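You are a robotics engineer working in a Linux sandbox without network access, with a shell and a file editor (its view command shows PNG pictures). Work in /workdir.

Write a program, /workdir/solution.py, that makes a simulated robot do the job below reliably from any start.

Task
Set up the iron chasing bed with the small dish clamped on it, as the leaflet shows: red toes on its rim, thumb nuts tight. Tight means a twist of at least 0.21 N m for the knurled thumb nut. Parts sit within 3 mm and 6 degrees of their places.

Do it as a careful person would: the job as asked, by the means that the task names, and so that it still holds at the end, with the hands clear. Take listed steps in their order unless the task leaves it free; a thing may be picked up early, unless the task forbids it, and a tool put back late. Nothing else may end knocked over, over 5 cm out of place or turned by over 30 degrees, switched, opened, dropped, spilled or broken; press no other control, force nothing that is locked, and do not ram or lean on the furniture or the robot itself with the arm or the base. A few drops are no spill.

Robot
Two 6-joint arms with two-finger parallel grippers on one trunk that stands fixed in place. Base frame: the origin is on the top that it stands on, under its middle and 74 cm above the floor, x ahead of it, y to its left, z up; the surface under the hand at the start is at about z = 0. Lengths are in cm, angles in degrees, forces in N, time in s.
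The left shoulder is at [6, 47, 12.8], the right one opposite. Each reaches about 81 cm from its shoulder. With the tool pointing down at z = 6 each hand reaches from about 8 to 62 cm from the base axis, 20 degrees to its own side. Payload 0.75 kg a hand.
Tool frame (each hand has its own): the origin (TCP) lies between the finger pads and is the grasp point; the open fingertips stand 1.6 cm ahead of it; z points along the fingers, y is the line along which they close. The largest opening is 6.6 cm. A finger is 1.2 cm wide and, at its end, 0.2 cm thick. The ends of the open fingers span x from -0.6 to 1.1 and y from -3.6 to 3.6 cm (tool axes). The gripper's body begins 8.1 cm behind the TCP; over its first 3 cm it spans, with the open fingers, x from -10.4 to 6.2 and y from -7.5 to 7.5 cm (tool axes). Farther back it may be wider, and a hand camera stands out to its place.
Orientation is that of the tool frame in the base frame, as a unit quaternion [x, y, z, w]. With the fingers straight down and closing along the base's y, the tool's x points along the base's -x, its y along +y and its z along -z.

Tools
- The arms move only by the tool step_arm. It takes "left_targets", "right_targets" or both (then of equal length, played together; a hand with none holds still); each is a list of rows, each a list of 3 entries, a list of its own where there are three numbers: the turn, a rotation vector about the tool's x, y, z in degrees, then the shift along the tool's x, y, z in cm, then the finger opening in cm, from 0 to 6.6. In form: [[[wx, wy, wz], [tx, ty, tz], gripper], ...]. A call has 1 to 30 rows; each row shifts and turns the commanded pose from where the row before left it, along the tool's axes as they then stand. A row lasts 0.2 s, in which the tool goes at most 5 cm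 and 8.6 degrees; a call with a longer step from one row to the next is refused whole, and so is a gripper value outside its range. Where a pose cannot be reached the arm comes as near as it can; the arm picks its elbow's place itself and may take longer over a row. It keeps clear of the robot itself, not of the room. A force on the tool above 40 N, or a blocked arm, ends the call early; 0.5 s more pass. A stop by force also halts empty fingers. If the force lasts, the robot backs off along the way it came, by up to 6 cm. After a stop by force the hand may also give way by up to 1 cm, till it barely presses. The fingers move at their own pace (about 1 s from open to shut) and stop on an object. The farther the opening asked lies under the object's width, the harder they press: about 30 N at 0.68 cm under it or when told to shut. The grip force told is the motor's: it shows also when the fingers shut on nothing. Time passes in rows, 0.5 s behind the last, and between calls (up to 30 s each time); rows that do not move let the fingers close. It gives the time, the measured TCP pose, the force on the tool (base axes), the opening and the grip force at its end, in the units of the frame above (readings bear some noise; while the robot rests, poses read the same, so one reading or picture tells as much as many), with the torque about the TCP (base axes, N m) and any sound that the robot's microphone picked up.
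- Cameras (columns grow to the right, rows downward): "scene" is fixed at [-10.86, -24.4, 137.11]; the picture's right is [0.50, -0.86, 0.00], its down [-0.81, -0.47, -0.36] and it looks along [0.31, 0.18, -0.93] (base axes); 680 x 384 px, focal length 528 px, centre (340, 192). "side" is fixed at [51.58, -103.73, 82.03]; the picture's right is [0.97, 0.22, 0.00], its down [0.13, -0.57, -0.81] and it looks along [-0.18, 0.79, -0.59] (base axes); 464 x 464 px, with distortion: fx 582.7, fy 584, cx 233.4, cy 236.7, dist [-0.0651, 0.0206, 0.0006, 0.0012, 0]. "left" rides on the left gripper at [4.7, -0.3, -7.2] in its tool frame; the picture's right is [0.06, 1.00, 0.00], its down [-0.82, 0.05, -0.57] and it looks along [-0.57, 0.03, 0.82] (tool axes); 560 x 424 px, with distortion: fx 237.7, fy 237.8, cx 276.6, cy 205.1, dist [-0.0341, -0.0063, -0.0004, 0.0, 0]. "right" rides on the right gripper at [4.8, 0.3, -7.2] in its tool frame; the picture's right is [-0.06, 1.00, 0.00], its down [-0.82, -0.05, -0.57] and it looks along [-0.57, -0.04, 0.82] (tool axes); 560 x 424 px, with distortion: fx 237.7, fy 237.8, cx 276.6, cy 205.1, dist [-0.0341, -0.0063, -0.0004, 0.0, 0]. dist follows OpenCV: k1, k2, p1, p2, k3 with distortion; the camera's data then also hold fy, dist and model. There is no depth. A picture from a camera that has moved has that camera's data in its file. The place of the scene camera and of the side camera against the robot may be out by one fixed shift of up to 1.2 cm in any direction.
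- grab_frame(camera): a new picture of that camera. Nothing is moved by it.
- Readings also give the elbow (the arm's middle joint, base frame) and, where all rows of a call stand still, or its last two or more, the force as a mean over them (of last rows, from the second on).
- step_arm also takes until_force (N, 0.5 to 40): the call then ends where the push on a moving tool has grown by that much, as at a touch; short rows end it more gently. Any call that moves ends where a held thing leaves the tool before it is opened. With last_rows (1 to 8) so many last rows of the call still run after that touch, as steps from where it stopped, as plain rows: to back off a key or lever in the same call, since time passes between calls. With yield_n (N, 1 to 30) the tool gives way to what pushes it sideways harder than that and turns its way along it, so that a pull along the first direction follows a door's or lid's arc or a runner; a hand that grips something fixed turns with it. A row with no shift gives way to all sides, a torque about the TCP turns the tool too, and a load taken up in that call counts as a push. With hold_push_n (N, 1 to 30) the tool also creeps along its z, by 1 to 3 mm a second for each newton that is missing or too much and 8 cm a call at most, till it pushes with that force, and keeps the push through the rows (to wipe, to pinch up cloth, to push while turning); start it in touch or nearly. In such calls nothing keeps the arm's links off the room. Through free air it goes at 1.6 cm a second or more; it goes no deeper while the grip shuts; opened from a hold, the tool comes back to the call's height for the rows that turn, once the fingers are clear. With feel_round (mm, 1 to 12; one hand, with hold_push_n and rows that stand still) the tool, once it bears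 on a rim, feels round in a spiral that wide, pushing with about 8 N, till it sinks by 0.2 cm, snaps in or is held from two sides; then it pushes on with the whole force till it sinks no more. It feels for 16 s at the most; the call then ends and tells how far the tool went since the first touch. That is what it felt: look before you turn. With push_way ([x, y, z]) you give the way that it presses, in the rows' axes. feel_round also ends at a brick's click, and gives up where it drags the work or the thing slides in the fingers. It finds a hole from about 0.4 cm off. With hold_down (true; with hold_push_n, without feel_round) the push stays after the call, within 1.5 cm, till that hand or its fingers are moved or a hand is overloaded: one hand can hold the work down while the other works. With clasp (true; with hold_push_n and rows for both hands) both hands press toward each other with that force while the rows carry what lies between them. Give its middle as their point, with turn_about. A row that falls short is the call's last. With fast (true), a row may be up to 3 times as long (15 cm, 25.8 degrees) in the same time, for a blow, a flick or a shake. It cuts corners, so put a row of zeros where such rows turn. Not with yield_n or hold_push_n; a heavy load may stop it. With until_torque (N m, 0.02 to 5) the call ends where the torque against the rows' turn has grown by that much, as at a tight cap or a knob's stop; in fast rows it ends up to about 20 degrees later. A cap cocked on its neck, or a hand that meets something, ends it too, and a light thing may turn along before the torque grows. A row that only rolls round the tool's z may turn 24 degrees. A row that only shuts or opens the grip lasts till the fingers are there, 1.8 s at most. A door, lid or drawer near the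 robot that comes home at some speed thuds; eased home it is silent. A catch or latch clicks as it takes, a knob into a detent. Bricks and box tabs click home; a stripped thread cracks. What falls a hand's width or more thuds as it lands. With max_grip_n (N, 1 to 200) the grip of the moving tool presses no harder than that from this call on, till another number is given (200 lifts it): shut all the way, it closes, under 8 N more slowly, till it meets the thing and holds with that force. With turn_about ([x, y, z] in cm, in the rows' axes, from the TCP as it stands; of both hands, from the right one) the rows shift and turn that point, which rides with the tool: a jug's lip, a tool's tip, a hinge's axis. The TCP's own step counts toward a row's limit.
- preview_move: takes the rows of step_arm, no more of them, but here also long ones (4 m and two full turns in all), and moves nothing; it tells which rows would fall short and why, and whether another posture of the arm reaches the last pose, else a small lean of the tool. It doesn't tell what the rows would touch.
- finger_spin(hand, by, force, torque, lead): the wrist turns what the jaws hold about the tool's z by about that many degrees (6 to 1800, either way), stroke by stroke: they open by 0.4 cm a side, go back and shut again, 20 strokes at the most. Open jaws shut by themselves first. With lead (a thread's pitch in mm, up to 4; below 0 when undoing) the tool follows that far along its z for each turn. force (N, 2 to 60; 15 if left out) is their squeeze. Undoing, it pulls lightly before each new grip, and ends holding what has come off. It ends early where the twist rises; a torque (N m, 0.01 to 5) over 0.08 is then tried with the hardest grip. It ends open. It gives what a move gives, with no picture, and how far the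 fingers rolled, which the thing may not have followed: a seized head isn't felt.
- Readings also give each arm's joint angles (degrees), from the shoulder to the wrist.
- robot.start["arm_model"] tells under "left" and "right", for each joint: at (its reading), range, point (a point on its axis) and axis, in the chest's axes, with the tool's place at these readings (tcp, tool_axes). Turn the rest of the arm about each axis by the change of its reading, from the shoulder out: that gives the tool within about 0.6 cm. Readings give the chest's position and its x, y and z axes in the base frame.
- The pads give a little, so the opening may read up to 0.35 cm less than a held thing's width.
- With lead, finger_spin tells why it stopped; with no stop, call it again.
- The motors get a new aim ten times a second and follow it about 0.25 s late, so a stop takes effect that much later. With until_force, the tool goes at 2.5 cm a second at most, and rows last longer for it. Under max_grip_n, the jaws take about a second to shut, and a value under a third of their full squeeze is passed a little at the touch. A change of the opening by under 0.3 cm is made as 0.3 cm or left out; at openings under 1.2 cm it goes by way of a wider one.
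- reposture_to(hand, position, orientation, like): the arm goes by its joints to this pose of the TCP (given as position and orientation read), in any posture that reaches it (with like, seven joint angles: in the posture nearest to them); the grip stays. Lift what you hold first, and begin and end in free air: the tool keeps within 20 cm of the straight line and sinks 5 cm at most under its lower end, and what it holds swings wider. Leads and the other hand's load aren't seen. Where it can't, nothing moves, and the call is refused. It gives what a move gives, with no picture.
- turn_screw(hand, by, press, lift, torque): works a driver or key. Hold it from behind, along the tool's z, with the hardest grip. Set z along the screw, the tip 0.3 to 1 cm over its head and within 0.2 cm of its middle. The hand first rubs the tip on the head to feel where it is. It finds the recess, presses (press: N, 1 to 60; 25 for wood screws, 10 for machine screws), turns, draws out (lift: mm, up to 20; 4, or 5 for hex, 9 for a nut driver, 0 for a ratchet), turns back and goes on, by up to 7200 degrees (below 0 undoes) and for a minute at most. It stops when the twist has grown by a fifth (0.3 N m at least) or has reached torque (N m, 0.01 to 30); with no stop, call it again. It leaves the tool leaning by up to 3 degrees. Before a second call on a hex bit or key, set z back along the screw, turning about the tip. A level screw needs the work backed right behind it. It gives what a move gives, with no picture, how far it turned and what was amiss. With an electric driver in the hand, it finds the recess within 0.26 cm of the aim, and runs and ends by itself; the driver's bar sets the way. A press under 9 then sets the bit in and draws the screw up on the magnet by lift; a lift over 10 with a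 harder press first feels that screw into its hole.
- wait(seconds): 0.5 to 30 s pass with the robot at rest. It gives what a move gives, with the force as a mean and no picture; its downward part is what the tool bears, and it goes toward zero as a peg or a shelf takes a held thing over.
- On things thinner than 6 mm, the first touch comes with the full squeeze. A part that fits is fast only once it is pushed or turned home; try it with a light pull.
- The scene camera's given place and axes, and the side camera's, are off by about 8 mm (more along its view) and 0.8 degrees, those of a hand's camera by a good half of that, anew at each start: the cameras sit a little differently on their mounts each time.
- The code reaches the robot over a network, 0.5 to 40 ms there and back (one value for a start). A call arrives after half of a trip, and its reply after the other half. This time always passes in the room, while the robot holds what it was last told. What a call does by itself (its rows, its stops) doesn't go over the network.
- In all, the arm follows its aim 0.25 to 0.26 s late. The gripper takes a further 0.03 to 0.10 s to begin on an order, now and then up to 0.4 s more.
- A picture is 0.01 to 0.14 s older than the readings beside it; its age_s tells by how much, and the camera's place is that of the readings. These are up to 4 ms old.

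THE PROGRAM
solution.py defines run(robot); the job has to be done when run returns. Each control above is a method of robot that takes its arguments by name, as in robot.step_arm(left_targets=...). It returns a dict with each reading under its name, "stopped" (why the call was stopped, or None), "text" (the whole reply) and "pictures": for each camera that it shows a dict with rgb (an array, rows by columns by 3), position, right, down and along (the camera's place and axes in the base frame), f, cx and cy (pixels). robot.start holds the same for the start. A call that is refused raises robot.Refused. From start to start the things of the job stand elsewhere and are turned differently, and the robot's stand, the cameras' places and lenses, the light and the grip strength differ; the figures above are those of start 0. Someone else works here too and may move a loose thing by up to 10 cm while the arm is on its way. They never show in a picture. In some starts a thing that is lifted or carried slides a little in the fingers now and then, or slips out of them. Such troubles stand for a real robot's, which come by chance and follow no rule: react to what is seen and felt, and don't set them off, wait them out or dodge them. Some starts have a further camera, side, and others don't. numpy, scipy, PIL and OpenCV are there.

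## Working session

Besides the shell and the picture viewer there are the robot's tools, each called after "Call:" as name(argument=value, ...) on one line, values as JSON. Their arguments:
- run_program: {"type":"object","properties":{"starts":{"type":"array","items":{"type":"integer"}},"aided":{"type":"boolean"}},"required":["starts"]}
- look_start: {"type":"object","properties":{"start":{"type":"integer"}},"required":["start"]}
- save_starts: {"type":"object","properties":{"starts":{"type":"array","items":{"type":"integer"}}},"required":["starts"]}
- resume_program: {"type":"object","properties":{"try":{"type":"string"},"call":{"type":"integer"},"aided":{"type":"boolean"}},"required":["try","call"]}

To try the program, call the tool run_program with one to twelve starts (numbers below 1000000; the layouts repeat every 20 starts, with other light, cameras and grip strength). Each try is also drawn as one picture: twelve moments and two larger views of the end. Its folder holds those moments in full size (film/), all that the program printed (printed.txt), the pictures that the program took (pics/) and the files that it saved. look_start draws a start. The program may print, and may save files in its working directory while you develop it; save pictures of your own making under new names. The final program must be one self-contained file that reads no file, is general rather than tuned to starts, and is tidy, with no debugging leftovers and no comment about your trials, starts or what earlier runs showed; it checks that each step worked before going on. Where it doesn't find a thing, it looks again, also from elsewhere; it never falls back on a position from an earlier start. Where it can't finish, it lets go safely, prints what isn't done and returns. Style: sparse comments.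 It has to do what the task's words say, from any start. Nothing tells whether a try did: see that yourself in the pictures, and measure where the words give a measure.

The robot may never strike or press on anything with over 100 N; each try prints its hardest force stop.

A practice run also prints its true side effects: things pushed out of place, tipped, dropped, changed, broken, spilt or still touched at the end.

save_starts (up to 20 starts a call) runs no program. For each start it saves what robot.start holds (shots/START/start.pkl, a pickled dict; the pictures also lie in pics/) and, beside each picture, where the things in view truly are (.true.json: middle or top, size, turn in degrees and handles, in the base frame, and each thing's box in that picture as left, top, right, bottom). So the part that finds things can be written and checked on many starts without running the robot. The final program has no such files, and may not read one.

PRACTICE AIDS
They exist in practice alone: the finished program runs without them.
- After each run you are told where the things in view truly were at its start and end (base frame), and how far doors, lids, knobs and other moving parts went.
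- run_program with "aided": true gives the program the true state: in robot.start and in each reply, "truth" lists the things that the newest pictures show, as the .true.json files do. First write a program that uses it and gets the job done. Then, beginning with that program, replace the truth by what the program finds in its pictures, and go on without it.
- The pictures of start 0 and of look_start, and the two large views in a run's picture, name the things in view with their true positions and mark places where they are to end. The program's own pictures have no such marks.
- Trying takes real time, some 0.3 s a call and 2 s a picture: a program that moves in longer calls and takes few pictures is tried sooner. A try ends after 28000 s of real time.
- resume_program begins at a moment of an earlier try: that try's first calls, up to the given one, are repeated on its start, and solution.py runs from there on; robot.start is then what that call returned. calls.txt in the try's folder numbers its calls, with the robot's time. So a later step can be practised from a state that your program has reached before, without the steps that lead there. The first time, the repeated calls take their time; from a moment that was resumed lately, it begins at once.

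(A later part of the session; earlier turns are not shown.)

```bash
cd /workdir; cat dev/src/k_job.py
```

```text
# ---------------------------------------------------------------- the job

class Job(Scout):
    # Where a part that does not go on is tried next: sideways, and turned about its stud.
    PROBES = [(np.zeros(3), 0)] * 2 + [(r * radial(a), t) for r, a, t in zip(
        [0.15] * 5 + [0.3] * 7, np.arange(12) * 144, [3, -3, 0, 6, -6, 0] * 2)]

    def __init__(self, robot):
        super().__init__(robot)
        self.move, self.lost_at, self.steps = None, Z, seats(np.eye(4))

    def lose(self, part, why):
        if part in self.room.parts:
            self.room.parts.remove(part)
        self.lost_at = spot(part.pose)
        return Trouble(f"the {part.kind.name} {why}")

    def choose(self, kind, seat):
        """Looks closely at a loose part of this kind; gives it and its next move, if it needs one."""
        room = self.room
        loose = [p for p in room.parts if p.kind is kind and not p.placed]
        if not loose:
            self.lost_at = spot(seat)
            raise Trouble(f"no {kind.name} was found")
        for part in sorted(loose, key=lambda p: apart(spot(p.pose), spot(seat))):
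            moves = [plan(room, self.arms, arm, part, seat) for arm in self.arms]
            arms = [move.arm for move in sorted(filter(None, moves), key=lambda move: move.cost)]
            for arm in arms or [self.arm_near(spot(part.pose))]:
                pose = self.examine(arm, kind, apply(part.pose, kind.mark[None])[0])
                if pose is None or not room.admits(kind.shape, pose, part):
                    raise self.lose(part, "is no longer where it was")
                part.put(pose)
                if apart(spot(pose), spot(seat)) < 0.3 and kind is not DISH and self.is_seated(arm, part, kind.loose(seat)):
                    return part, None
                move = plan(room, self.arms, arm, part, seat)
                if move:
                    return part, move
        raise self.lose(part, "cannot be gripped where it lies")

    def pick(self, move):
        arm, part = move.arm, move.part
        arm.grip = move.opening
        self.travel(arm, part.pose @ move.pick @ shift(-3.5 * Z), part.pose @ move.pick)
        pose, share = refit(part.shape, [arm.look()], part.pose, (7, 4, 2, 2), (0.2, 1), self.neighbours(part))
        if share < 0.7 * part.kind.sure:
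            raise self.lose(part, "has moved")
        part.pose = move.origin = pose
        grasp = pose @ move.pick
        arm.slide(grasp @ shift(-0.8 * Z), 1.2)
        arm.settle(grasp @ shift(-0.8 * Z), 0.12, 0.3, 3)
        arm.slide(grasp, 0.6, free=False)
        arm.settle(grasp, 0.12, 0.15, 2)
        miss = spot(inv(arm.tool()) @ grasp)
        arm.set_grip(0)
        if not -0.45 < arm.opening - move.width < 0.4:
            self.let_go(arm, move.opening)
            raise self.lose(part, "was not gripped")
        arm.load, move.held, self.move = (part, shift(miss * [1, 0, 1]) @ inv(move.grasp)), arm.opening, move
        on_pin = bool(self.room.seats_near(part.kind, spot(part.pose), 1))
        arm.back_off(Z, max(2.5, (part.kind.entry + 0.8) * on_pin))

    def neighbours(self, part):
        return [(p.shape, p.pose) for p in self.room.parts if p is not part and apart(spot(p.pose), spot(part.pose)) < 14]

    def let_go(self, arm, opening):
        arm.set_grip(min(opening, WIDE))
        arm.load = self.move = None
        arm.back_off(-arm.tool()[:3, 2], 4)

    def holds(self, move):
        return move.arm.opening > min(move.held - 0.25, 0.8 * move.held)

    def check_load(self, move):
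        """Looks at the held part, which may have slid, and gives its goal as seen from here."""
        arm, part = move.arm, move.part
        held, share = in_hand(arm.look(), part, arm.load[1])
        if not self.holds(move):
            raise Trouble(f"the {part.kind.name} has slipped out")
        if share > 0.28:
            arm.load = part, held
        part.pose = arm.tool() @ arm.load[1]
        return shift(self.bed_drift([arm.view], move.goal, part)) @ move.goal if move.final else move.goal

    def aim(self, move):
        """The tool pose that brings the held part to its goal, leaning a little if the arm needs that."""
        arm, part, goal = move.arm, move.part, self.check_load(move)
        leans, pivot = np.array([0, 1, -1, 2, -2]) * (2 if move.final else 6), shift(spot(arm.load[1]))
        tools = pairs(goal @ part.kind.spins @ inv(arm.load[1]), pivot @ about(Y, leans) @ inv(pivot))
        cost = self.room.cost(arm, shift(0.3 * Z) @ tools, arm.opening + 0.4, part)
        cost += length(turn_of(inv(arm.tool()) @ tools)) / 4 + np.resize([0, 3, 3, 6, 6], len(tools))
        cost[~arm.solve(shift((part.kind.entry - part.kind.drop + 0.5) * move.final * Z) @ tools)[1]] = np.inf
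        if cost.min() > 30:
            raise Trouble(f"the {part.kind.name} sits askew in the fingers")
        return tools[cost.argmin()]

    def bed_drift(self, views, seat, part):
        """How far the seat lies from its reckoned place, by the bed's edges in these views."""
        others = [(p.shape, p.pose) for p in self.room.parts if p.placed or p is part]
        bed, share = refit(Bed(), views, self.room.bed, (4, 3, 2, 2), (0.1, 0.2), others)
        return (spot(bed @ inv(self.room.bed) @ seat) - spot(seat)) * (share > 0.25)

    def set_down(self, move):
        arm = move.arm
        self.travel(arm, shift(2 * Z) @ move.goal @ inv(arm.load[1]))
        self.release_at(move, self.aim(move))

    def release_at(self, move, tool):
        arm = move.arm
        arm.slide(shift(0.6 * Z) @ tool, 0.8)
        arm.settle(shift(0.6 * Z) @ tool, 0.3, 0.2, 2)
        arm.slide(shift(-0.25 * Z) @ tool, 0.3, free=False)
        move.part.put(arm.tool() @ arm.load[1])
        self.let_go(arm, move.width + 1.2)

    def descend(self, arm, tool, height, entry):
        """Lowers the tool step by step from this height over its goal; gives the height that it got to."""
        for depth in [*np.arange(height - 0.9, 0.2, -1.2), -0.33]:
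            arm.slide(shift(depth * Z) @ tool, 0.3, free=False)
            height = min((spot(arm.tool()) - spot(tool))[2], entry)
            if apart(spot(arm.tool()), spot(tool)) > 0.6:
                return entry
            if height > depth + 0.62:
                return height
        return 0.0

    def thread_on(self, move):
        """Lowers the held part onto its seat, and probes around where it catches on the way."""
        arm, part, kind = move.arm, move.part, move.part.kind
        entry = height = kind.entry - kind.drop
        self.travel(arm, shift((entry + 1.2) * Z) @ move.goal @ inv(arm.load[1]))
        stud = shift(apply(move.goal, STUD_HOLE * X[None])[0])
        for sideways, turn in self.PROBES:
            tool = shift(sideways) @ stud @ about(Z, turn * (not kind.round)) @ inv(stud) @ self.aim(move)
            above, clear = shift((height + 0.3) * Z) @ tool, height > entry - 0.4
            if clear and length(turn_of(inv(arm.tool()) @ above)) > 4:
                arm.back_off(Z, 0.8)
            arm.slide(above, 0.6, free=clear)
            if clear and arm.settle(above, 0.05, 0.15) > 0.15:
                continue
            height = self.descend(arm, tool, height, entry)
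            if height < 0.45:
                off = spot(self.check_load(move)) - spot(part.pose)
                height = entry if length(off[:2]) > 0.4 else min(-off[2], entry)
                if height < min(0.5, 0.6 * entry):
                    return
            arm.back_off(Z, height + 0.5 - (spot(arm.tool()) - spot(tool))[2])
        raise Trouble(f"the {kind.name} does not go onto its seat")

    def misplacement(self, views, part, seat):
        """How far the part lies from its seat in these views: the shift, the turn, and the fit's share."""
        pose, share = refit(part.shape, views, part.pose, (7, 4, 2, 2), (0.3, 3), self.neighbours(part))
        turn = angle(pose[:3, 2], Z) if part.kind.round else length(turn_of(inv(seat) @ pose))
        return spot(pose) - spot(seat) - self.bed_drift(views, seat, part), turn, share

    def is_seated(self, arm, part, seat):
        """Checks the part from where the hand is and, if that leaves doubt, from two more sides."""
        for closer in (False, True):
            views = self.close_views(arm, spot(seat), 15 + part.shape.radius) if closer else [arm.look()]
            off, turn, share = self.misplacement(views or [arm.view], part, seat)
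            if share > part.kind.sure - 0.05 * closer and length(off) < 0.28 and turn < 5.5:
                return True
        return False

    def centre_dish(self, arm, dish, seat, tool):
        """Takes the dish by its rim again, where the tool let go of it, and shifts it until it is centred."""
        for attempt in range(6):
            views = self.close_views(arm, spot(seat), 22, 3)
            off, turn, share = self.misplacement(views or [arm.view], dish, seat)
            if share < DISH.sure or turn > 4 or length(off) > 1:
                return False
            if length(off[:2]) < 0.12 + 0.02 * attempt:
                return True
            arm.grip, off[2] = 2.0, 0
            self.travel(arm, tool @ shift(-3 * Z))
            arm.slide(tool @ shift(-0.8 * Z))
            arm.settle(tool, 0.08, 0.12, 4)
            along = tool[:3, 0] * ((spot(arm.tool()) - spot(tool)) @ tool[:3, 0])
            arm.set_grip(0)
            arm.settle(shift(along - off) @ tool, 0.04, 0.3, 6)
            tool = arm.tool()
            self.let_go(arm, 1.8)
        return False

    def twist(self, arm):
        """Winds the wrist up in small steps and gives the twist that the nut took before it or the fingers gave."""
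        twists, best, start = [0.0], 0.0, arm.q[5]
        while best < FIRM and arm.q[5] - start < 36 and len(twists) < 24 and sum(t > 0.2 for t in twists) < 8:
            if arm.roll(1.4 if twists[-1] > 0.12 else 2.8, rest=3):
                break
            twists.append(-np.dot(arm.reply[arm.side + "_moment"], arm.tool()[:3, 2]))
            best = max(best, np.mean(twists[-2:]))
            if best > 0.2 and np.mean(twists[-2:]) < best - 0.06:
                break
        return best

    def reach_nut(self, nut, seat):
        """Sets the handier hand round the nut; gives the arm, the tool's place and how far it can roll either way."""
        options = []
        for arm in self.arms:
            for lean, span in ((0, 140), (0, 100), (2, 120), (4, 80), (6, 60), (9, 45), (12, 35)):
                hold = about(Z, heading(spot(seat) - arm.shoulder)) @ about(Y, -lean) @ DOWN @ shift(-1.45 * Z)
                tools = shift(spot(seat)) @ hold @ about(Z, np.linspace(-span, span, 15))
                cost = self.room.cost(arm, tools, 3.8, nut, comfort=0.1, backs=(0, 2.5)).max()
                options.append((cost + 0.5 * lean + 280 / span + (arm is not self.busy), arm, hold, span))
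        cost, arm, hold, span = min(options, key=lambda option: option[0])
        if cost == np.inf:
            raise Trouble("neither hand can turn a thumb nut")
        arm.grip = 3.8
        self.travel(arm, shift(spot(seat)) @ hold @ shift(-2.5 * Z))
        pose, share = refit(nut.shape, [arm.look()], nut.pose, (7, 4, 2, 2), (0.2, 1), self.neighbours(nut))
        tool = shift(spot(seat) + (spot(pose) - spot(seat)) * [1, 1, 0] * (share > NUT.sure)) @ hold
        if arm.settle(tool @ shift(-2.2 * Z), 0.15, 0.35) > 0.3:
            raise Trouble("the hand does not settle over a thumb nut")
        arm.slide(tool, 0.5, free=False)
        return arm, spot(tool), span

    def tighten(self, nut, seat):
        """Runs the nut down in long strokes; once it is snug, twists it with the middle of the pads."""
        arm, place, span = self.reach_nut(nut, seat)
        snug, twists = False, []
        for _ in range(int(2200 / span) + 5):
            arm.settle(shift(place - spot(arm.tool())) @ arm.tool(), 0.4, 0.3, 2)
            arm.roll((-18 + 11 * (1 - len(twists) % 3) if snug else -span) - arm.q[5] - arm.errors[5])
            arm.settle(shift(place - spot(arm.tool())) @ arm.tool() @ shift(-0.3 * snug * X), 0.12, 0.15, 4)
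            arm.set_grip(0)
            if abs(arm.opening - 2.6) > 0.4:
                raise Trouble("the fingers have missed a thumb nut")
            if snug:
                twists.append(self.twist(arm))
                if max(twists) >= (FIRM if len(twists) < 4 else ENOUGH):
                    return
                snug = twists[-1] > 0.13
            else:
                snug = arm.roll(2 * span, 12, 2, until_torque=0.2)
            arm.set_grip(3.8)
        raise Trouble("a thumb nut does not draw tight")

    def fasten(self, nut, place):
        for _ in range(4):
            seat = self.room.bed @ place
            try:
                self.tighten(nut, seat)
                self.let_go(self.busy, 3.8)
                nut.pose = seat
                if self.is_seated(self.busy, nut, seat):
                    return
            except Trouble as trouble:
                print(trouble)
                self.let_go(self.busy, 3.8)
            self.check_bed()
        raise Trouble("a thumb nut could not be tightened")

    def seat(self, move, seat):
        arm, part = move.arm, move.part
        self.thread_on(move)
        tool, part.pose = arm.tool(), seat
        self.let_go(arm, move.width + 1.0)
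        if not (self.centre_dish(arm, part, seat, tool) if part.kind is DISH else self.is_seated(arm, part, seat)):
            raise self.lose(part, "does not sit right")

    def put_back(self, move):
        """Returns the part to where it was taken from, or notes it as lost if the hand is empty."""
        arm, part = move.arm, move.part
        arm.set_grip(0)
        part.pose = arm.tool() @ arm.load[1]
        if not self.holds(move):
            self.lose(part, "fell")
            arm.load = self.move = None
            return
        if move.final and apart(spot(part.pose), spot(move.goal)) < 1:
            arm.back_off(Z, max(move.goal[2, 3] + part.kind.entry + 1 - part.pose[2, 3], 0.5))
        tool = move.origin @ move.pick
        hull = apply(tool @ arm.load[1], part.shape.hull)
        tool = shift(Z * max((self.room.ground(hull) - hull[:, 2]).max(), 0)) @ tool
        self.travel(arm, shift(2 * Z) @ tool)
        self.release_at(move, tool)

    def recover(self):
        """After a trouble: empties the hand and finds again whatever is lost."""
        arm = self.busy
        if self.move:
            self.put_back(self.move)
        arm.back_off(Z, 2)
        if apart(spot(arm.tool()), spot(self.room.bed)) < 15:
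            self.check_bed()
        self.search(self.lost_at)

    def install(self, kind, place):
        """Brings one part to its seat, by way of the table where it has to be turned or handed over."""
        troubles = []
        while len(troubles) < 20 and sum(troubles) < 9:
            try:
                if any(troubles[-1:]):
                    self.recover()
                seat = self.room.bed @ place
                part, move = self.choose(kind, seat)
                if move:
                    self.pick(move)
                    if not move.final:
                        self.set_down(move)
                        troubles.append(False)
                        continue
                    self.seat(move, kind.loose(seat))
                part.pose, part.placed = kind.loose(seat), True
                return part
            except Trouble as trouble:
                print(trouble)
                troubles.append(True)
        raise Trouble(f"a {kind.name} could not be put in place")

    def assemble(self):
        self.take_stock(views=self.get_bearings())
        while self.steps:
            self.complete(*self.steps[0])
            self.steps.pop(0)

    def complete(self, kind, place):
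        part = self.install(kind, place)
        if kind is NUT:
            self.fasten(part, place)

    def withdraw(self):
        if self.move:
            self.put_back(self.move)
        for arm in sorted(self.arms, key=lambda a: a is not self.busy):
            self.park(arm)


def run(robot):
    job = Job(robot)
    for stage in (job.assemble, job.withdraw):
        try:
            stage()
        except (Trouble, robot.Refused) as trouble:
            print(f"Giving up: {trouble}")
    print("Not done: " + ", ".join(kind.name for kind, _ in job.steps) if job.steps else "The dish is clamped on the bed.")
```

```bash
cd /workdir; cat dev/src/d_arm.py; cat dev/src/j_scout.py
```

```text
# ---------------------------------------------------------------- arms

class Arm:
    """One arm. Joints: azimuth, upper arm from the vertical, elbow, forearm roll, wrist pitch, tool roll."""
    LIMITS = np.array([[-120, -60, 12, -130, 14, -168], [120, 78, 155, 130, 122, 168]])
    # Spread of the joint offsets, the base's shift and tilt, and the tool's shift and tilt.
    SPREAD = np.array([2.5] * 6 + [1.0] * 3 + [0.7] * 2 + [0.12] * 3 + [0.4] * 2)

    def __init__(self, robot, side):
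        self.robot, self.side = robot, side
        model = robot.start["arm_model"][side]
        points = np.array(model["point"] + [model["tcp"]]) + robot.start["chest position"]
        self.shoulder = points[1]
        self.upper, self.fore, self.hand = length(np.diff(points[[1, 3, 5, 7]], axis=0))
        self.errors = np.zeros(len(self.SPREAD))
        self.read(robot.start)
        self.told_mount = self.mount = inv(self.reading) @ camera_of(robot.start["pictures"][side])
        self.grip, self.load = WIDE, None
        self.barred = np.zeros((0, 6))
        # Per joint, the middle and half width of the band of aims in which friction holds it still.
        self.band = np.array([[0, -0.9, -0.4, 0, -0.1, 0], [0.22, 0.8, 0.55, 0.25, 0.22, 0.22]]).T
        self.doubt = np.tile(np.diag([0.1, 0.03]), (6, 1, 1))
        self.reset_aim()

    def read(self, reply):
        self.reply = reply
        self.reading = shift(reply[self.side + "_position"])
        self.reading[:3, :3] = Rotation.from_quat(reply[self.side + "_orientation"]).as_matrix()
        self.q = self.joints(self.reading)[0]
        self.opening = reply[self.side + "_opening"]

    def forward(self, q):
        q = np.moveaxis(q, -1, 0)
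        elbow = shift(self.shoulder) @ about(Z, q[0]) @ about(Y, q[1]) @ shift(Z * self.upper)
        wrist = elbow @ about(Y, q[2]) @ shift(Z * self.fore)
        return wrist @ about(Z, q[3]) @ about(Y, q[4]) @ about(Z, q[5]) @ shift(Z * self.hand)

    def joints(self, pose):
        w = spot(pose) - self.hand * pose[..., :3, 2] - self.shoulder
        cosine = ((w * w).sum(-1) - self.upper ** 2 - self.fore ** 2) / (2 * self.upper * self.fore)
        elbow = np.arccos(np.clip(cosine, -1, 1))
        upper = angle(w, Z) - np.degrees(np.arctan2(self.fore * np.sin(elbow), self.upper + self.fore * np.cos(elbow)))
        m = about(Y, -upper - np.degrees(elbow)) @ about(Z, -heading(w)) @ pose
        q = np.stack([heading(w), upper, np.degrees(elbow), heading(m[..., :3, 2]), angle(m[..., :3, 2], Z),
                      heading(m[..., 2, :3] * [-1, 1, 1])], -1)
        return q, cosine < 1

    def ends(self, errors):
        level = np.zeros_like(errors[..., :1])
        base = frame(np.concatenate([errors[..., 9:11], level], -1), errors[..., 6:9])
        tip = frame(np.concatenate([errors[..., 14:16], level], -1), errors[..., 11:14])
        return shift(self.shoulder) @ base @ shift(-self.shoulder), tip

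    def tool(self, q=None, errors=None):
        """Where the tool truly is at these joint readings."""
        errors = self.errors if errors is None else errors
        base, tip = self.ends(errors)
        return base @ self.forward((self.q if q is None else q) + errors[..., :6]) @ tip

    def solve(self, pose):
        """The joint readings that truly bring the tool to this pose, and whether the arm can take them."""
        base, tip = self.ends(self.errors)
        q, ok = self.joints(inv(base) @ pose @ inv(tip))
        q = q - self.errors[:6]
        return q, ok & ((q > self.LIMITS[0]) & (q < self.LIMITS[1])).all(-1)

    def look(self):
        picture = self.robot.grab_frame(camera=self.side)["pictures"][self.side]
        self.view = View(self, picture, self.opening)
        return self.view

    def send(self, aims, **options):
        rows = []
        for aim in aims:
            step = inv(self.aim) @ aim
            n = int(max(length(spot(step)) / 4.8, length(turn_of(step)) / 8.3)) + 1
            part = frame(turn_of(step) / n)
            rows += [[turn_of(part).tolist(), (spot(step) / n @ np.linalg.matrix_power(part, i)[:3, :3]).tolist(), self.grip]
                     for i in range(n)]
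            self.aim = aim
        for i in range(0, len(rows), 30):
            self.read(self.robot.step_arm(**{self.side + "_targets": rows[i:i + 30]}, **options))
            if self.reply["stopped"] or "out of reach" in self.reply["text"]:
                why = self.reply["stopped"] or "out of reach"
                self.reset_aim()
                raise Trouble(f"the {self.side} arm was held up: {why}")

    def allows(self, path):
        """Asks the robot whether it can run through these joint readings, and notes where it cannot."""
        path = path[np.linspace(0, len(path) - 1, 30).round().astype(int)]
        poses = np.vstack([self.aim[None], self.forward(path)])
        rows = [[turn_of(step).tolist(), spot(step).tolist(), self.grip] for step in inv(poses[:-1]) @ poses[1:]]
        short = re.search(r"\(row (\d+)", self.robot.preview_move(**{self.side + "_targets": rows})["text"])
        if short:
            self.barred = np.vstack([self.barred, path[int(short[1]) - 1]])
        return not short

    def reset_aim(self):
        """A stop changes the robot's commanded pose; this sets it to a known one that holds the arm still."""
        aim = self.forward(self.q + self.band[:, 0])
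        try:
            self.read(self.robot.reposture_to(hand=self.side, position=spot(aim).tolist(), like=self.reply[self.side + "_joint angles"],
                                              orientation=Rotation.from_matrix(aim[:3, :3]).as_quat().tolist()))
            self.aim, self.adrift = aim, bool(self.reply["stopped"])
        except self.robot.Refused:
            self.aim, self.adrift = self.reading, True

    def follow(self, path, speed=3.5, free=True):
        """Runs through joint readings, leading each joint by its friction, and then eases off."""
        path = np.vstack([self.q, path])
        poses = self.forward(path)
        steps = inv(poses[:-1]) @ poses[1:]
        clock = np.r_[0, np.cumsum(np.maximum(length(spot(steps)) / speed, length(turn_of(steps)) / 6.5) + 1e-6)]
        n = int(clock[-1] + (2.6 if clock[-1] > 0.5 else 1))
        pace = np.minimum(np.minimum(np.arange(n), np.arange(n)[::-1]) + 1, 2.5)
        start, at, way, aims = self.q, self.q, np.zeros(6), []
        for tick in np.cumsum(pace) / pace.sum() * clock[-1]:
            q = np.array([np.interp(tick, clock, joint) for joint in path.T])
            moves = abs(q - at) > [0.02, 0.02, 0.03, 0.05, 0.05, 0.12]
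            at, way = np.where(moves, q, at), np.where(moves, np.sign(q - at), way)
            aims.append(at + self.band[:, 0] + way * self.band[:, 1])
        self.send(self.forward(np.array(aims + aims[-1:] * 2 + [at + self.band[:, 0]])))
        self.doubt += np.diag([4e-4, 1e-4]) + np.diag([2e-5, 4e-6]) * min(abs(at - start)[:3].sum(), 60) ** 2
        for j in np.flatnonzero(way * free):
            stuck = (self.q[j] - start[j]) / (at[j] - start[j] + 1e-9) < 0.3 and abs(at[j] - start[j]) < 0.5
            surprise = np.clip(at[j] - self.q[j] + 0.15 * stuck * way[j] * self.band[j, 1], -1.2, 1.2)
            h = np.array([1, way[j]])
            gain = self.doubt[j] @ h / (h @ self.doubt[j] @ h + 0.04 ** 2)
            self.band[j] += gain * surprise
            self.band[j, 1] = np.clip(self.band[j, 1], 0.05, 2.5)
            self.doubt[j] -= np.outer(gain, h @ self.doubt[j])

    def line(self, start, end):
        """Joint readings along a straight way of the tool."""
        step = inv(start) @ end
        n = int(max(length(spot(step)) / 0.8, length(turn_of(step)) / 3)) + 1
        share = np.linspace(0, 1, n + 1)[1:, None]
        return self.solve(start @ frame(share * turn_of(step), share * spot(step)))

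    def slide(self, pose, speed=1.0, free=True):
        path, ok = self.line(self.tool(), pose)
        if not ok[-1]:
            raise Trouble(f"the {self.side} arm cannot reach that far")
        self.follow(path, speed, free)

    def settle(self, pose, within=0.1, height=0.15, tries=8):
        """Corrects the tool's place and gives the sideways error left. Small ones go to the wrist, which moves finest."""
        for _ in range(tries):
            now = self.tool()
            error = spot(pose) - spot(now)
            if abs(error[2]) > height or length(error) > 0.35 or length(turn_of(inv(now) @ pose)) > 1.2:
                self.slide(pose)
            elif length(error[:2]) > within:
                slope = (spot(self.tool(self.q + np.eye(6)[3:5] * 0.01)) - spot(now)).T[:2] / 0.01
                change = np.linalg.solve(slope.T @ slope + 1e-3 * np.eye(2), slope.T @ error[:2])
                self.follow([self.q + np.r_[0, 0, 0, change, 0]])
            else:
                break
        return apart(spot(self.tool()), spot(pose))

    def set_grip(self, opening, **options):
        rows = 2 + int(abs(opening - self.opening) / 1.5)
        self.grip = float(np.clip(opening, 0, WIDE))
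        self.send([self.aim] * rows, **options)

    def roll(self, by, step=24, rest=0, **options):
        """Turns the tool about its axis and tells whether it was stopped."""
        n = int(abs(by) / step) + 1
        rows = [[[0, 0, by / n], [0, 0, 0], self.grip]] * n + [[[0, 0, 0], [0, 0, 0], self.grip]] * rest
        self.read(self.robot.step_arm(**{self.side + "_targets": rows}, **options))
        self.aim = self.aim @ about(Z, by)
        stopped = bool(self.reply["stopped"])
        if stopped:
            self.reset_aim()
        return stopped

    def back_off(self, way, distance):
        """Moves as much of the distance as the arm can reach."""
        for share in (1, 0.6, 0.35):
            pose = shift(way * distance * share) @ self.tool()
            if self.solve(pose)[1]:
                return self.slide(pose, 1.0, free=False)


# ---------------------------------------------------------------- looking round

class Scout:
    """Moves the arms about, calibrates them and keeps track of what lies where."""

    def __init__(self, robot):
        self.left, self.right = self.arms = [Arm(robot, "left"), Arm(robot, "right")]
        self.room, self.busy = Room(self.arms), self.left

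    def go(self, arm, goal, beyond=None):
        """Takes a free way to the goal, provided that the arm can then go straight on to the pose beyond."""
        if arm.adrift:
            arm.reset_aim()
        onward = np.zeros((0, 6)) if beyond is None else arm.line(goal, beyond)[0]
        for _ in range(4):
            path = self.room.way(arm, goal)
            if arm.allows(np.vstack([path, onward])):
                return arm.follow(path, 2.5 if arm.load else 3.5)
        raise Trouble(f"the {arm.side} arm would run into the robot")

    def travel(self, arm, goal, beyond=None):
        self.park(self.left if arm is self.right else self.right)
        self.busy = arm
        self.go(arm, goal, beyond)

    def park(self, arm):
        rest = shift(arm.shoulder * [1, 0.88, 0] + [31, 0, 24]) @ DOWN
        if length(spot(arm.tool()) - spot(rest)) > 8:
            self.go(arm, rest)

    def arm_near(self, point):
        return self.left if point[1] > -3 else self.right

    def look_from(self, arm, tools):
        """A list with the picture from the first of these tool poses that the arm gets to."""
        arm.grip = WIDE
        for tool in tools[:3]:
            try:
                self.travel(arm, tool)
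                return [arm.look()]
            except Trouble as trouble:
                print(trouble)
        return []

    def close_views(self, arm, target, distance, count=2):
        """Pictures of the target from different sides."""
        tools, cost = self.room.viewpoints(arm, target, [distance, distance + 3])
        rays, views = spot(tools @ arm.mount) - target, []
        cost = 0.5 * cost + (angle(rays, Z) / 30) ** 2 + length(rays) / 6
        for _ in range(count * (len(tools) > 0)):
            views += self.look_from(arm, tools[np.argsort(cost + abs(arm.solve(tools)[0] - arm.q).max(1) / 60)])
            cost += (np.maximum(42 - angle(rays, spot(arm.tool() @ arm.mount) - target), 0) / 10) ** 2
        return views

    def calibration_views(self, arm, count):
        """Pictures of the bed from the postures that tell most about the arm's errors."""
        tools, cost = self.room.viewpoints(arm, spot(self.room.bed), (19, 24, 31))
        keep = (spot(tools)[:, 2] > 14) & (angle(spot(tools @ arm.mount) - spot(self.room.bed), Z) < 42)
        tools, cost = tools[keep], cost[keep]
        q = arm.solve(tools)[0]
        moved = inv(tools)[:, None] @ arm.tool(q[:, None], arm.errors + np.diag(arm.SPREAD) * 0.01)
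        slopes = np.concatenate([spot(moved) / 0.05, turn_of(moved) / 0.12], -1) / 0.01
        gains, known, chosen = slopes @ np.swapaxes(slopes, 1, 2), np.eye(len(arm.SPREAD)), []
        for _ in range(min(count, len(tools))):
            chosen.append(np.argmax(np.linalg.slogdet(known + gains)[1] - 0.12 * cost))
            known = known + gains[chosen[-1]]
            cost[chosen[-1]] += 99
        views = []
        while chosen:
            nearest = min(chosen, key=lambda i: abs(q[i] - arm.q).max())
            chosen.remove(nearest)
            views += self.look_from(arm, tools[[nearest]])
        if len(views) < 4:
            raise Trouble(f"the {arm.side} camera cannot get round the bed")
        return views

    def get_bearings(self):
        """Finds the bed and calibrates both arms on it; gives the pictures taken."""
        room, taken = self.room, []
        for target in np.array([[32, 6, 2], [28, -8, 2], [30, 22, 2], [44, 6, 2], [20, 6, 2]], float):
            found = [find_bed(view, target, 22) for view in self.close_views(self.left, target, 33, 1)]
            if found and found[0][1] > 0.22:
                break
        else:
            raise Trouble("the bed was not found")
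        room.bed = shift(found[0][0])
        room.leaflet = shift(spot(room.bed) * [1, 1, 0] + 13 * X)
        for arm, count in ((self.left, 10), (self.right, 9)):
            for attempt in range(3):
                views = self.calibration_views(arm, count + 2 * attempt)
                jaws = fit_mount(arm, views)
                for view in views:
                    view.update()
                bed, share = calibrate(arm, views, room.bed, arm is self.right)
                if jaws > 0.6 and share > 0.4:
                    break
                if share < 0.3:
                    arm.errors = 0 * arm.errors
            if share < 0.3:
                raise Trouble(f"the {arm.side} arm could not be calibrated")
            room.bed, room.leaflet = bed, shift(spot(bed) * [1, 1, 0] + 15 * X)
            taken += views
        room.bed = square_up(self.left, self.right, room.bed)
        for view in taken:
            view.update()
        return taken

    def survey(self, views, middle, radius):
        """Adds pictures until every spot within the radius at which a part could lie has been seen well twice."""
        points = grid(np.arange(5, 60, 2.0), np.arange(-48, 53, 2.0), [1.5])
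        reach = np.min([apart(points, arm.shoulder) for arm in self.arms], 0)
        points = points[(reach < 64) & (apart(points, middle) < radius) & self.room.vacant(points)]
        points[:, 2] += self.room.ground(points)
        need = np.maximum(np.full(len(points), 1.7) - sum(view.cover(points) for view in views), 0)
        near = np.exp(-(length(points[:, None] - points) / 6) ** 2)
        for arm in sorted(self.arms, key=lambda a: a is not self.busy):
            mine = np.array([self.arm_near(p) is arm for p in points], bool)
            while (urgency := near @ need * mine * (need > 0.5)).max(initial=0) > 3:
                target = urgency.argmax()
                tools, cost = self.room.viewpoints(arm, points[target], (22, 28))
                tools, cost = tools[cost.argsort()[:300]], np.sort(cost)[:300]
                cameras = tools @ arm.mount
                for view in views:
                    cost += np.maximum(12 - length(spot(cameras) - spot(view.pose)), 0)
                gain = np.minimum(arm.view.cover(points, cameras), need).sum(1) / (1 + cost / 15)
                for view in self.look_from(arm, tools[np.argsort(-gain)]):
                    views.append(view)
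                    need -= view.cover(points)
                need = np.maximum(need - 0.6 * (near[target] > 0.7), 0)

    def find_surroundings(self, views):
        room = self.room
        chart, middle = Chart(views, room, 0.7), spot(room.bed) * [1, 1, 0]
        board, contrast = chart.border(BOARD.rims[BOARD.rims[:, 2] > 0], shift(middle), (8, 14, 7))
        if contrast > 0.04:
            room.board = board
        leaflet, contrast = chart.border(line(-21 * Y, 21 * Y, -X), shift(middle + 22 * X), (9, 17, 9))
        if contrast > 0.1:
            room.leaflet, room.sheet.half_width = leaflet, 21.6

    def check_bed(self):
        """Looks whether the bed has been pushed, and if so takes over its new place."""
        room = self.room
        placed = [part for part in room.parts if part.placed]
        views = self.close_views(self.arm_near(spot(room.bed)), spot(room.bed), 25)
        fits = [refit(Bed(), views, room.bed @ about(Z, turn), (14, 9, 5, 3, 2, 2), (1, 2), [(p.shape, p.pose) for p in placed])
                for turn in (0, -4, 4) if views]
        bed, share = max(fits, key=lambda f: f[1], default=(None, 0))
        if share > 0.3:
            step = inv(room.bed) @ bed
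            step = frame(turn_of(step) * Z, spot(step) * [1, 1, 0])
            if length(spot(step)) > 0.2 or length(turn_of(step)) > 1.2:
                for part in placed:
                    part.pose = room.bed @ step @ inv(room.bed) @ part.pose
                room.bed = room.bed @ step

    def missing(self, kind):
        return KINDS[kind] - sum(part.kind is kind for part in self.room.parts)

    def examine(self, arm, kind, point):
        """Looks closely for a part whose mark is near the point; gives its pose or None."""
        views = self.close_views(arm, point, 15 + 1.5 * kind.shape.radius * (kind.shape.radius > 4))
        if len(views) > 1:
            others = [(p.shape, p.pose) for p in self.room.parts if p.placed and p.kind is not kind]
            pose, share = lie_of(kind, views, self.room, point, others)
            if share > kind.sure:
                return pose

    def take_stock(self, middle=Z, radius=200, views=()):
        """Finds the loose parts afresh, all over the table or around a point."""
        room, views = self.room, list(views)
        room.parts = [p for p in room.parts if p.placed or apart(spot(p.pose), middle) > radius - 6]
        room.floor = TALLEST
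        self.survey(views, middle, radius)
        if room.board is None:
            self.find_surroundings(views)
        chart = Chart(views, room, 1.3)
        for kind in filter(self.missing, KINDS):
            allowed = room.vacant(chart.points) & (apart(chart.points, middle) < radius + 5)
            found, peaks = [], list(islice(chart.peaks(kind, allowed), self.missing(kind) + 4))
            for peak in peaks + [spot(seat) for seat in room.seats_near(kind, middle, 3)]:
                seen = best_views(views, peak, 4)
                if seen:
                    pose, share = lie_of(kind, seen, room, peak)
                    found.append((share * (1 if len(seen) > 1 else 0.6), pose))
            for share, pose in sorted(found, key=lambda f: -f[0]):
                if self.missing(kind) and share > kind.sure - 0.12 and room.admits(kind.shape, pose):
                    if share < kind.sure + 0.1:
                        pose = self.examine(self.arm_near(spot(pose)), kind, apply(pose, kind.mark[None])[0])
                    if pose is not None and room.admits(kind.shape, pose):
                        room.parts.append(Part(kind, pose))
        room.floor = 0

    def search(self, middle):
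        """Looks for whatever is missing, first around the point and then everywhere."""
        for radius in (17, 200):
            if any(self.missing(kind) for kind in KINDS):
                self.take_stock(middle, radius)
```

```bash
cd /workdir; cat dev/hook2.py; for s in runs/018_*; do echo == $s; grep -i -E "twist|ADRIFT" $s/log.txt | head -30 | cut -c1-220; done
```

```text
# ================================================================ dev hook
import pickle,time,sys,traceback
np.set_printoptions(precision=2,suppress=True,linewidth=190)
NAMES={'stake':STAKE,'ring':RING,'pillar':PILLAR,'dish':DISH,'finger':FINGER,'nut':NUT}
class Spy:
    def __init__(s,r): s.r=r; s.start=r.start; s.Refused=r.Refused; s.n=0; s.pics=[]; s.truth=r.start.get('truth'); s.tag=[]; s.job=None
    def __getattr__(s,name):
        def call(**kw):
            s.n+=1; out=getattr(s.r,name)(**kw)
            if name=='grab_frame':
                c=kw['camera']; a=getattr(s.job,c); s.truth=out.get('truth'); p=dict(out['pictures'][c]); p['rgb']=None
                s.pics.append(dict(n=s.n,tag='/'.join(s.tag),cam=c,pic=p,truth=s.truth,reply={c+'_opening':a.opening},load=(a.load[0].kind.name,a.load[1]) if a.load else None))
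            elif name=='preview_move':
                if 'short' in out['text']: print('   #',s.n,out['text'][:140])
            elif out['stopped']: print('   #',s.n,out['stopped'][:110])
            else:
                extra=[l for l in out['text'].split('\n') if l and not l.startswith(('left_','right_','clock','chest','left joints','right joints','stops so far'))]
                if extra: print('   #',s.n,extra)
            return out
        return call
def state(job):
    r=job.room
    return dict(arms=[{k:v for k,v in a.__dict__.items() if k not in('robot','load','view')} for a in job.arms],bed=r.bed,board=r.board,leaflet=r.leaflet,hw=r.sheet.half_width,
        parts=[(p.kind.name,p.pose,p.placed) for p in r.parts],n=job.robot.n,tb=job.tb,busy=job.busy.side)
def restore(job,st):
    for a,d in zip(job.arms,st['arms']): a.__dict__.update(d)
    r=job.room; r.floor=0; r.bed,r.board,r.leaflet=st['bed'],st['board'],st['leaflet']; r.sheet.half_width=st['hw']; job.tb=st['tb']; job.robot.n=st['n']; job.busy=getattr(job,st['busy']); r.parts=[]
    for n,pose,placed in st['parts']:
        p=Part([k for k in KINDS if k.name==n][0],pose); p.pose=pose; p.placed=placed; r.parts.append(p)
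JOB=None
def logged(owner,name,show=None):
    glob=isinstance(owner,dict); f=owner[name] if glob else getattr(owner,name)
    def g(*a,**k):
        JOB.robot.tag.append(name)
        try: out=f(*a,**k)
        finally: JOB.robot.tag.pop()
        if show:
            try: text=show(out,*a,**k)
            except Exception as e: text=repr(e)
            if text: print(f'  {JOB.robot.n} {name}',text)
        return out
    owner.__setitem__(name,g) if glob else setattr(owner,name,g)
def vs_truth(kind,pose):
    s=JOB; T=[t for t in s.robot.truth or [] if NAMES.get(t['name'].split()[-1]) is kind]
    if not T or s.tb is None: return f'tilt {angle(pose[:3,2],Z):.0f}'
    t=min(T,key=lambda t:length(spot(s.world(t))-spot(pose))); return f'T{spot(pose)-spot(s.world(t))} tilt {angle(pose[:3,2],Z):.0f}/{t["tilt"]}'
def brief(o,job,kind,seat):
    part,m=o
    if not m: return 'already seated'
    P=part.pose@m.pick; D=m.goal@m.grasp
    return f'{kind.name} {m.arm.side} cost {m.cost:.1f} final {m.final} open {m.opening:.1f} tilt {angle(P[:3,2],-Z):.0f}->{angle(D[:3,2],-Z):.0f} from {spot(part.pose)} to {spot(m.goal)} q {m.arm.solve(D)[0].round()}'
G=globals()
logged(G,'calibrate',lambda o,arm,*a:f'{arm.side} {o[1]:.2f} {arm.errors[:6]} {spot(o[0])}')
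logged(G,'fit_mount',lambda o,*a:f'{o:.2f}')
logged(G,'lie_of',lambda o,kind,views,*a:f'{kind.name} {spot(o[0])} sh {o[1]:.2f} {vs_truth(kind,o[0])}' if 'examine' in JOB.robot.tag else None)
logged(G,'in_hand',lambda o,view,part,held:f'sh {o[1]:.2f} d {spot(o[0])-spot(held)} {turn_of(o[0]@inv(held)).round(1)} op {view.opening} {vs_truth(part.kind,view.arm.tool()@o[0])}')
logged(G,'refit',lambda o,shape,views,pose,*a:f'sh {o[1]:.2f} d {spot(o[0])-spot(pose)}' if JOB.robot.tag[-1:] in(['pick'],['reach_nut'],['bed_drift'],['check_bed']) else None)
logged(Scout,'take_stock',lambda o,job,*a,**k:f'missing {[(k.name,job.missing(k)) for k in KINDS if job.missing(k)]} cpu {time.process_time():.0f}')
logged(Scout,'check_bed',lambda o,job:f'{spot(job.room.bed)} {turn_of(job.room.bed)}')
logged(Arm,'reset_aim',lambda o,arm:'ADRIFT' if arm.adrift else None)
logged(Job,'reach_nut',lambda o,*a:f'{o[0].side} span {o[2]}')
for n in('examine','search','survey','get_bearings'): logged(Scout,n)
for n in('aim','bed_drift','descend','check_load','thread_on','set_down','recover','tighten','centre_dish','is_seated'): logged(Job,n)
logged(Job,'choose',brief)
logged(Job,'pick',lambda o,job,m:f'held {m.held} F {m.arm.reply[m.arm.side+"_finger_force"]}')
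logged(Job,'misplacement',lambda o,job,views,part,seat:f'{len(views)} off {o[0]} turn {o[1]:.1f} sh {o[2]:.2f} seat-{vs_truth(part.kind,seat)}')
def twshow(o,job,arm):
    t=' '.join(f'{x*100:.0f}' for x in TW); TW.clear(); return f'{o:.2f} op {arm.opening} q6 {arm.q[5]:.0f} [{t}]'
logged(Job,'twist',twshow)
logged(Arm,'slide',lambda o,arm,pose,*a,**k:f'miss {spot(arm.tool())-spot(pose)} z {arm.tool()[2,3]:.2f}' if JOB.robot.tag[-1:] in(['thread_on'],['descend']) else None)
logged(Arm,'settle',lambda o,arm,pose,*a,**k:f'miss {spot(arm.tool())-spot(pose)}' if o>0.16 or 'thread_on' in JOB.robot.tag else None)
FOL=[]
_follow=Arm.follow
def follow(arm,path,speed=3.5,free=True):
    q0,b0,a0,d0=arm.q.copy(),arm.band.copy(),arm.joints(arm.aim)[0],arm.doubt.copy(); n0=JOB.robot.n; sent=[]
    send=arm.send; arm.send=lambda aims,**k:(sent.append(arm.joints(np.array(aims))[0]),send(aims,**k))
    try: _follow(arm,path,speed,free)
    finally: del arm.send
    FOL.append(dict(n=JOB.robot.n,side=arm.side,tag='/'.join(JOB.robot.tag),q0=q0,band=b0,doubt=d0,aim0=a0,goal=np.array(path)[-1],aims=sent[0],q=arm.q.copy(),free=free,load=bool(arm.load),F=arm.reply[arm.side+'_force'],M=arm.reply[arm.side+'_moment']))
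Arm.follow=follow
TW=[]
def rollshow(o,arm,by,*a,**k):
    if by>0 and (a or k): TW.append(-np.dot(arm.reply[arm.side+"_moment"],arm.tool()[:3,2]))
    if o: TW.append(9.99); return f'by {by:.0f} stopped at q6 {arm.q[5]:.0f}'
logged(Arm,'roll',rollshow)
class Dev(Job):
    def __init__(s,robot):
        global JOB
        JOB=s; s.tb=None; s.robot=robot; robot.job=s; Job.__init__(s,robot); s.states={}; s.step=0
        b=[t for t in robot.truth or [] if 'chasing bed' in t['name']]
        if b: s.tb=(np.array(b[0]['centre']),b[0]['yaw'])
    def mark(s,name):
        s.states[name]=pickle.loads(pickle.dumps(state(s))); print(f'== {name} call {s.robot.n} cpu {time.process_time():.0f}')
    def world(s,t):
        c,yaw=s.tb; d=(turn_of(s.room.bed)[2]-(yaw+90)+60)%120-60
        return shift(spot(s.room.bed)*[1,1,0])@about(Z,d)@shift(np.array(t['centre'])-c*[1,1,0])@about(Z,t['yaw'])
    def install(s,kind,seat):
        s.mark(f'{sum(p.placed for p in s.room.parts)}'); return Job.install(s,kind,seat)
def run(robot):
    old=sys.stdout; sys.stdout=open('log.txt','w')
    try: run1(robot)
    finally: sys.stdout.close(); sys.stdout=old
    L=[l.strip()[:150] for l in open('log.txt') if not l.startswith(('  ','=='))]; print(' | '.join(L)[:900])
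def run1(robot):
    spy=Spy(robot); steps=None
    if RESUME:
        L=pickle.load(open(f'/workdir/runs/{RESUME[0]}/log.pkl','rb')); spy.start=L['start']
    job=Dev(spy)
    def rest():
        restore(job,L['states'][RESUME[1]]); [setattr(a,'view',a.look()) for a in job.arms]
        all_seats=seats; job.take_stock0=job.take_stock
        for kind,seat in seats(np.eye(4))[int(RESUME[1]):]: job.complete(kind,seat)
    for step in(rest if RESUME else job.assemble,job.withdraw):
        try: step()
        except Trouble as e: print('NOT FINISHED',e)
        except Exception: traceback.print_exc(file=sys.stdout)
    job.mark('end'); pickle.dump(dict(fol=FOL,pics=spy.pics,states=job.states,start=dict(spy.start)),open('log.pkl','wb'))
== runs/018_start205
  632 twist 0.28 op 2.72 q6 -1 [8 7 7 5 3 4 6 11 5 999 28 27 27 19 22]
  641 twist 0.44 op 2.53 q6 -16 [44 45]
  775 twist 0.40 op 2.53 q6 18 [8 7 4 6 7 4 0 23 -1 999 18 18 18 11 9 11 2 -5 6 29 25 39 40]
  859 twist 0.37 op 2.52 q6 6 [2 4 8 3 5 5 5 -4 999 -3 -8 15 23 26 33 29 35 39]
== runs/018_start207
  582 twist 0.34 op 2.53 q6 11 [5 3 4 5 1 5 5 1 999 -7 12 18 26 27 27 28 33 35]
  670 twist 0.20 op 2.69 q6 5 [5 -0 -0 6 2 2 2 24 0 999 17 19 21 12 13]
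  679 twist 0.30 op 2.71 q6 -6 [31 28 29 31 23 25]
  685 twist 0.37 op 2.53 q6 -23 [31 42]
  772 twist 0.24 op 2.71 q6 -1 [4 9 6 2 3 9 8 17 -5 999 28 19 19 16]
  777 twist 0.37 op 2.67 q6 -15 [35 40]
== runs/018_start208
  573 twist 0.44 op 2.55 q6 -5 [4 5 8 5 3 7 8 -2 999 41 47]
  672 twist 0.34 op 2.7 q6 -3 [5 1 6 3 8 3 9 8 1 999 31 33 35]
  781 twist 0.35 op 2.51 q6 7 [8 3 11 8 5 5 8 6 -5 999 14 12 -0 -1 9 19 33 37]
== runs/018_start209
  532 twist 0.38 op 2.52 q6 5 [1 1 9 4 6 3 1 5 999 -6 12 20 28 32 44]
  633 twist 0.39 op 2.52 q6 -2 [-0 9 12 6 2 4 4 -3 999 22 37 41]
  755 twist 0.24 op 2.69 q6 3 [2 4 7 5 5 6 4 17 4 999 26 22 21 19 17]
  760 twist 0.35 op 2.66 q6 -13 [33 36]
== runs/018_start210
  567 twist 0.35 op 2.54 q6 6 [5 6 4 5 4 3 7 -1 999 -5 3 16 26 31 38]
  678 twist 0.36 op 2.54 q6 7 [1 4 8 3 8 4 5 7 999 -5 13 21 29 32 34 32 40]
  774 twist 0.34 op 2.57 q6 20 [8 1 5 6 6 2 6 21 -6 999 13 12 9 2 9 -3 0 12 24 28 34 29 30 34 35]
== runs/018_start211
  527 twist 0.37 op 2.51 q6 2 [2 3 3 6 3 6 -2 -9 999 -4 4 32 43]
  617 twist 0.22 op 2.67 q6 5 [4 6 2 3 3 4 5 4 -1 999 24 20 23 17 20 17 12]
  623 twist 0.35 op 2.59 q6 -14 [35 35]
  720 twist 0.38 op 2.51 q6 4 [6 3 5 1 5 2 2 1 999 -8 6 29 34 42]
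== runs/018_start212
  634 twist 0.37 op 2.52 q6 20 [8 3 8 3 10 4 5 18 -1 999 18 13 13 16 11 8 -2 -6 -12 4 14 35 38]
  756 twist 0.28 op 2.71 q6 6 [8 0 9 9 6 3 6 13 1 999 27 22 27 29 18 28 19 21]
  761 twist 0.37 op 2.52 q6 -15 [34 39]
  890 twist 0.36 op 2.52 q6 12 [3 4 4 1 2 5 2 -3 999 -3 -8 5 28 29 27 30 33 30 42]
== runs/018_start213
  543 twist 0.33 op 2.7 q6 -4 [6 9 2 -0 5 -1 5 16 -5 999 31 35]
  650 twist 0.45 op 2.66 q6 -5 [9 1 5 -0 2 4 1 8 -2 999 37 52]
  756 twist 0.38 op 2.52 q6 4 [4 6 5 3 7 2 3 0 999 4 3 19 27 35 41]
== runs/018_start214
  510 twist 0.30 op 2.68 q6 -1 [5 5 6 10 3 4 6 19 -3 999 27 31 29 25 20]
  520 twist 0.39 op 2.62 q6 -16 [36 41]
  688 twist 0.35 op 2.51 q6 11 [5 -0 -0 1 7 1 8 24 -4 999 21 16 15 11 5 4 8 20 31 40]
  773 twist 0.35 op 2.71 q6 -6 [3 6 4 3 3 7 1 19 1 999 39 30]
== runs/018_start215
  492 twist 0.33 op 2.53 q6 9 [5 4 6 5 4 3 5 -5 999 -6 -8 3 23 29 33 28 32 35]
  578 twist 0.33 op 2.53 q6 13 [-1 9 11 3 -2 0 2 19 -6 999 11 10 1 4 -4 8 30 30 37]
  670 twist 0.35 op 2.53 q6 18 [5 5 6 2 0 4 3 21 3 999 15 15 6 6 4 -1 -8 -5 7 31 39]
== runs/018_start218
  515 twist 0.41 op 2.5 q6 17 [4 6 6 -0 4 6 7 4 -1 999 18 17 9 9 3 -6 -8 12 22 25 38 44]
  617 twist 0.39 op 2.5 q6 2 [2 5 6 3 8 2 7 9 999 4 22 22 36 41]
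  711 twist 0.34 op 2.5 q6 8 [5 5 3 3 3 6 2 -12 999 -8 -6 11 23 23 25 33 35]
== runs/018_start219
  541 twist 0.38 op 2.52 q6 -2 [6 3 9 9 4 1 8 6 999 -5 7 20 23 31 35 41]
  635 twist 0.27 op 2.67 q6 -4 [8 9 2 1 2 3 2 18 0 999 22 30 25 22 22 14]
  642 twist 0.41 op 2.65 q6 -23 [36 47]
  741 twist 0.34 op 2.52 q6 3 [3 6 4 7 4 3 8 -5 999 -5 11 28 40]
```

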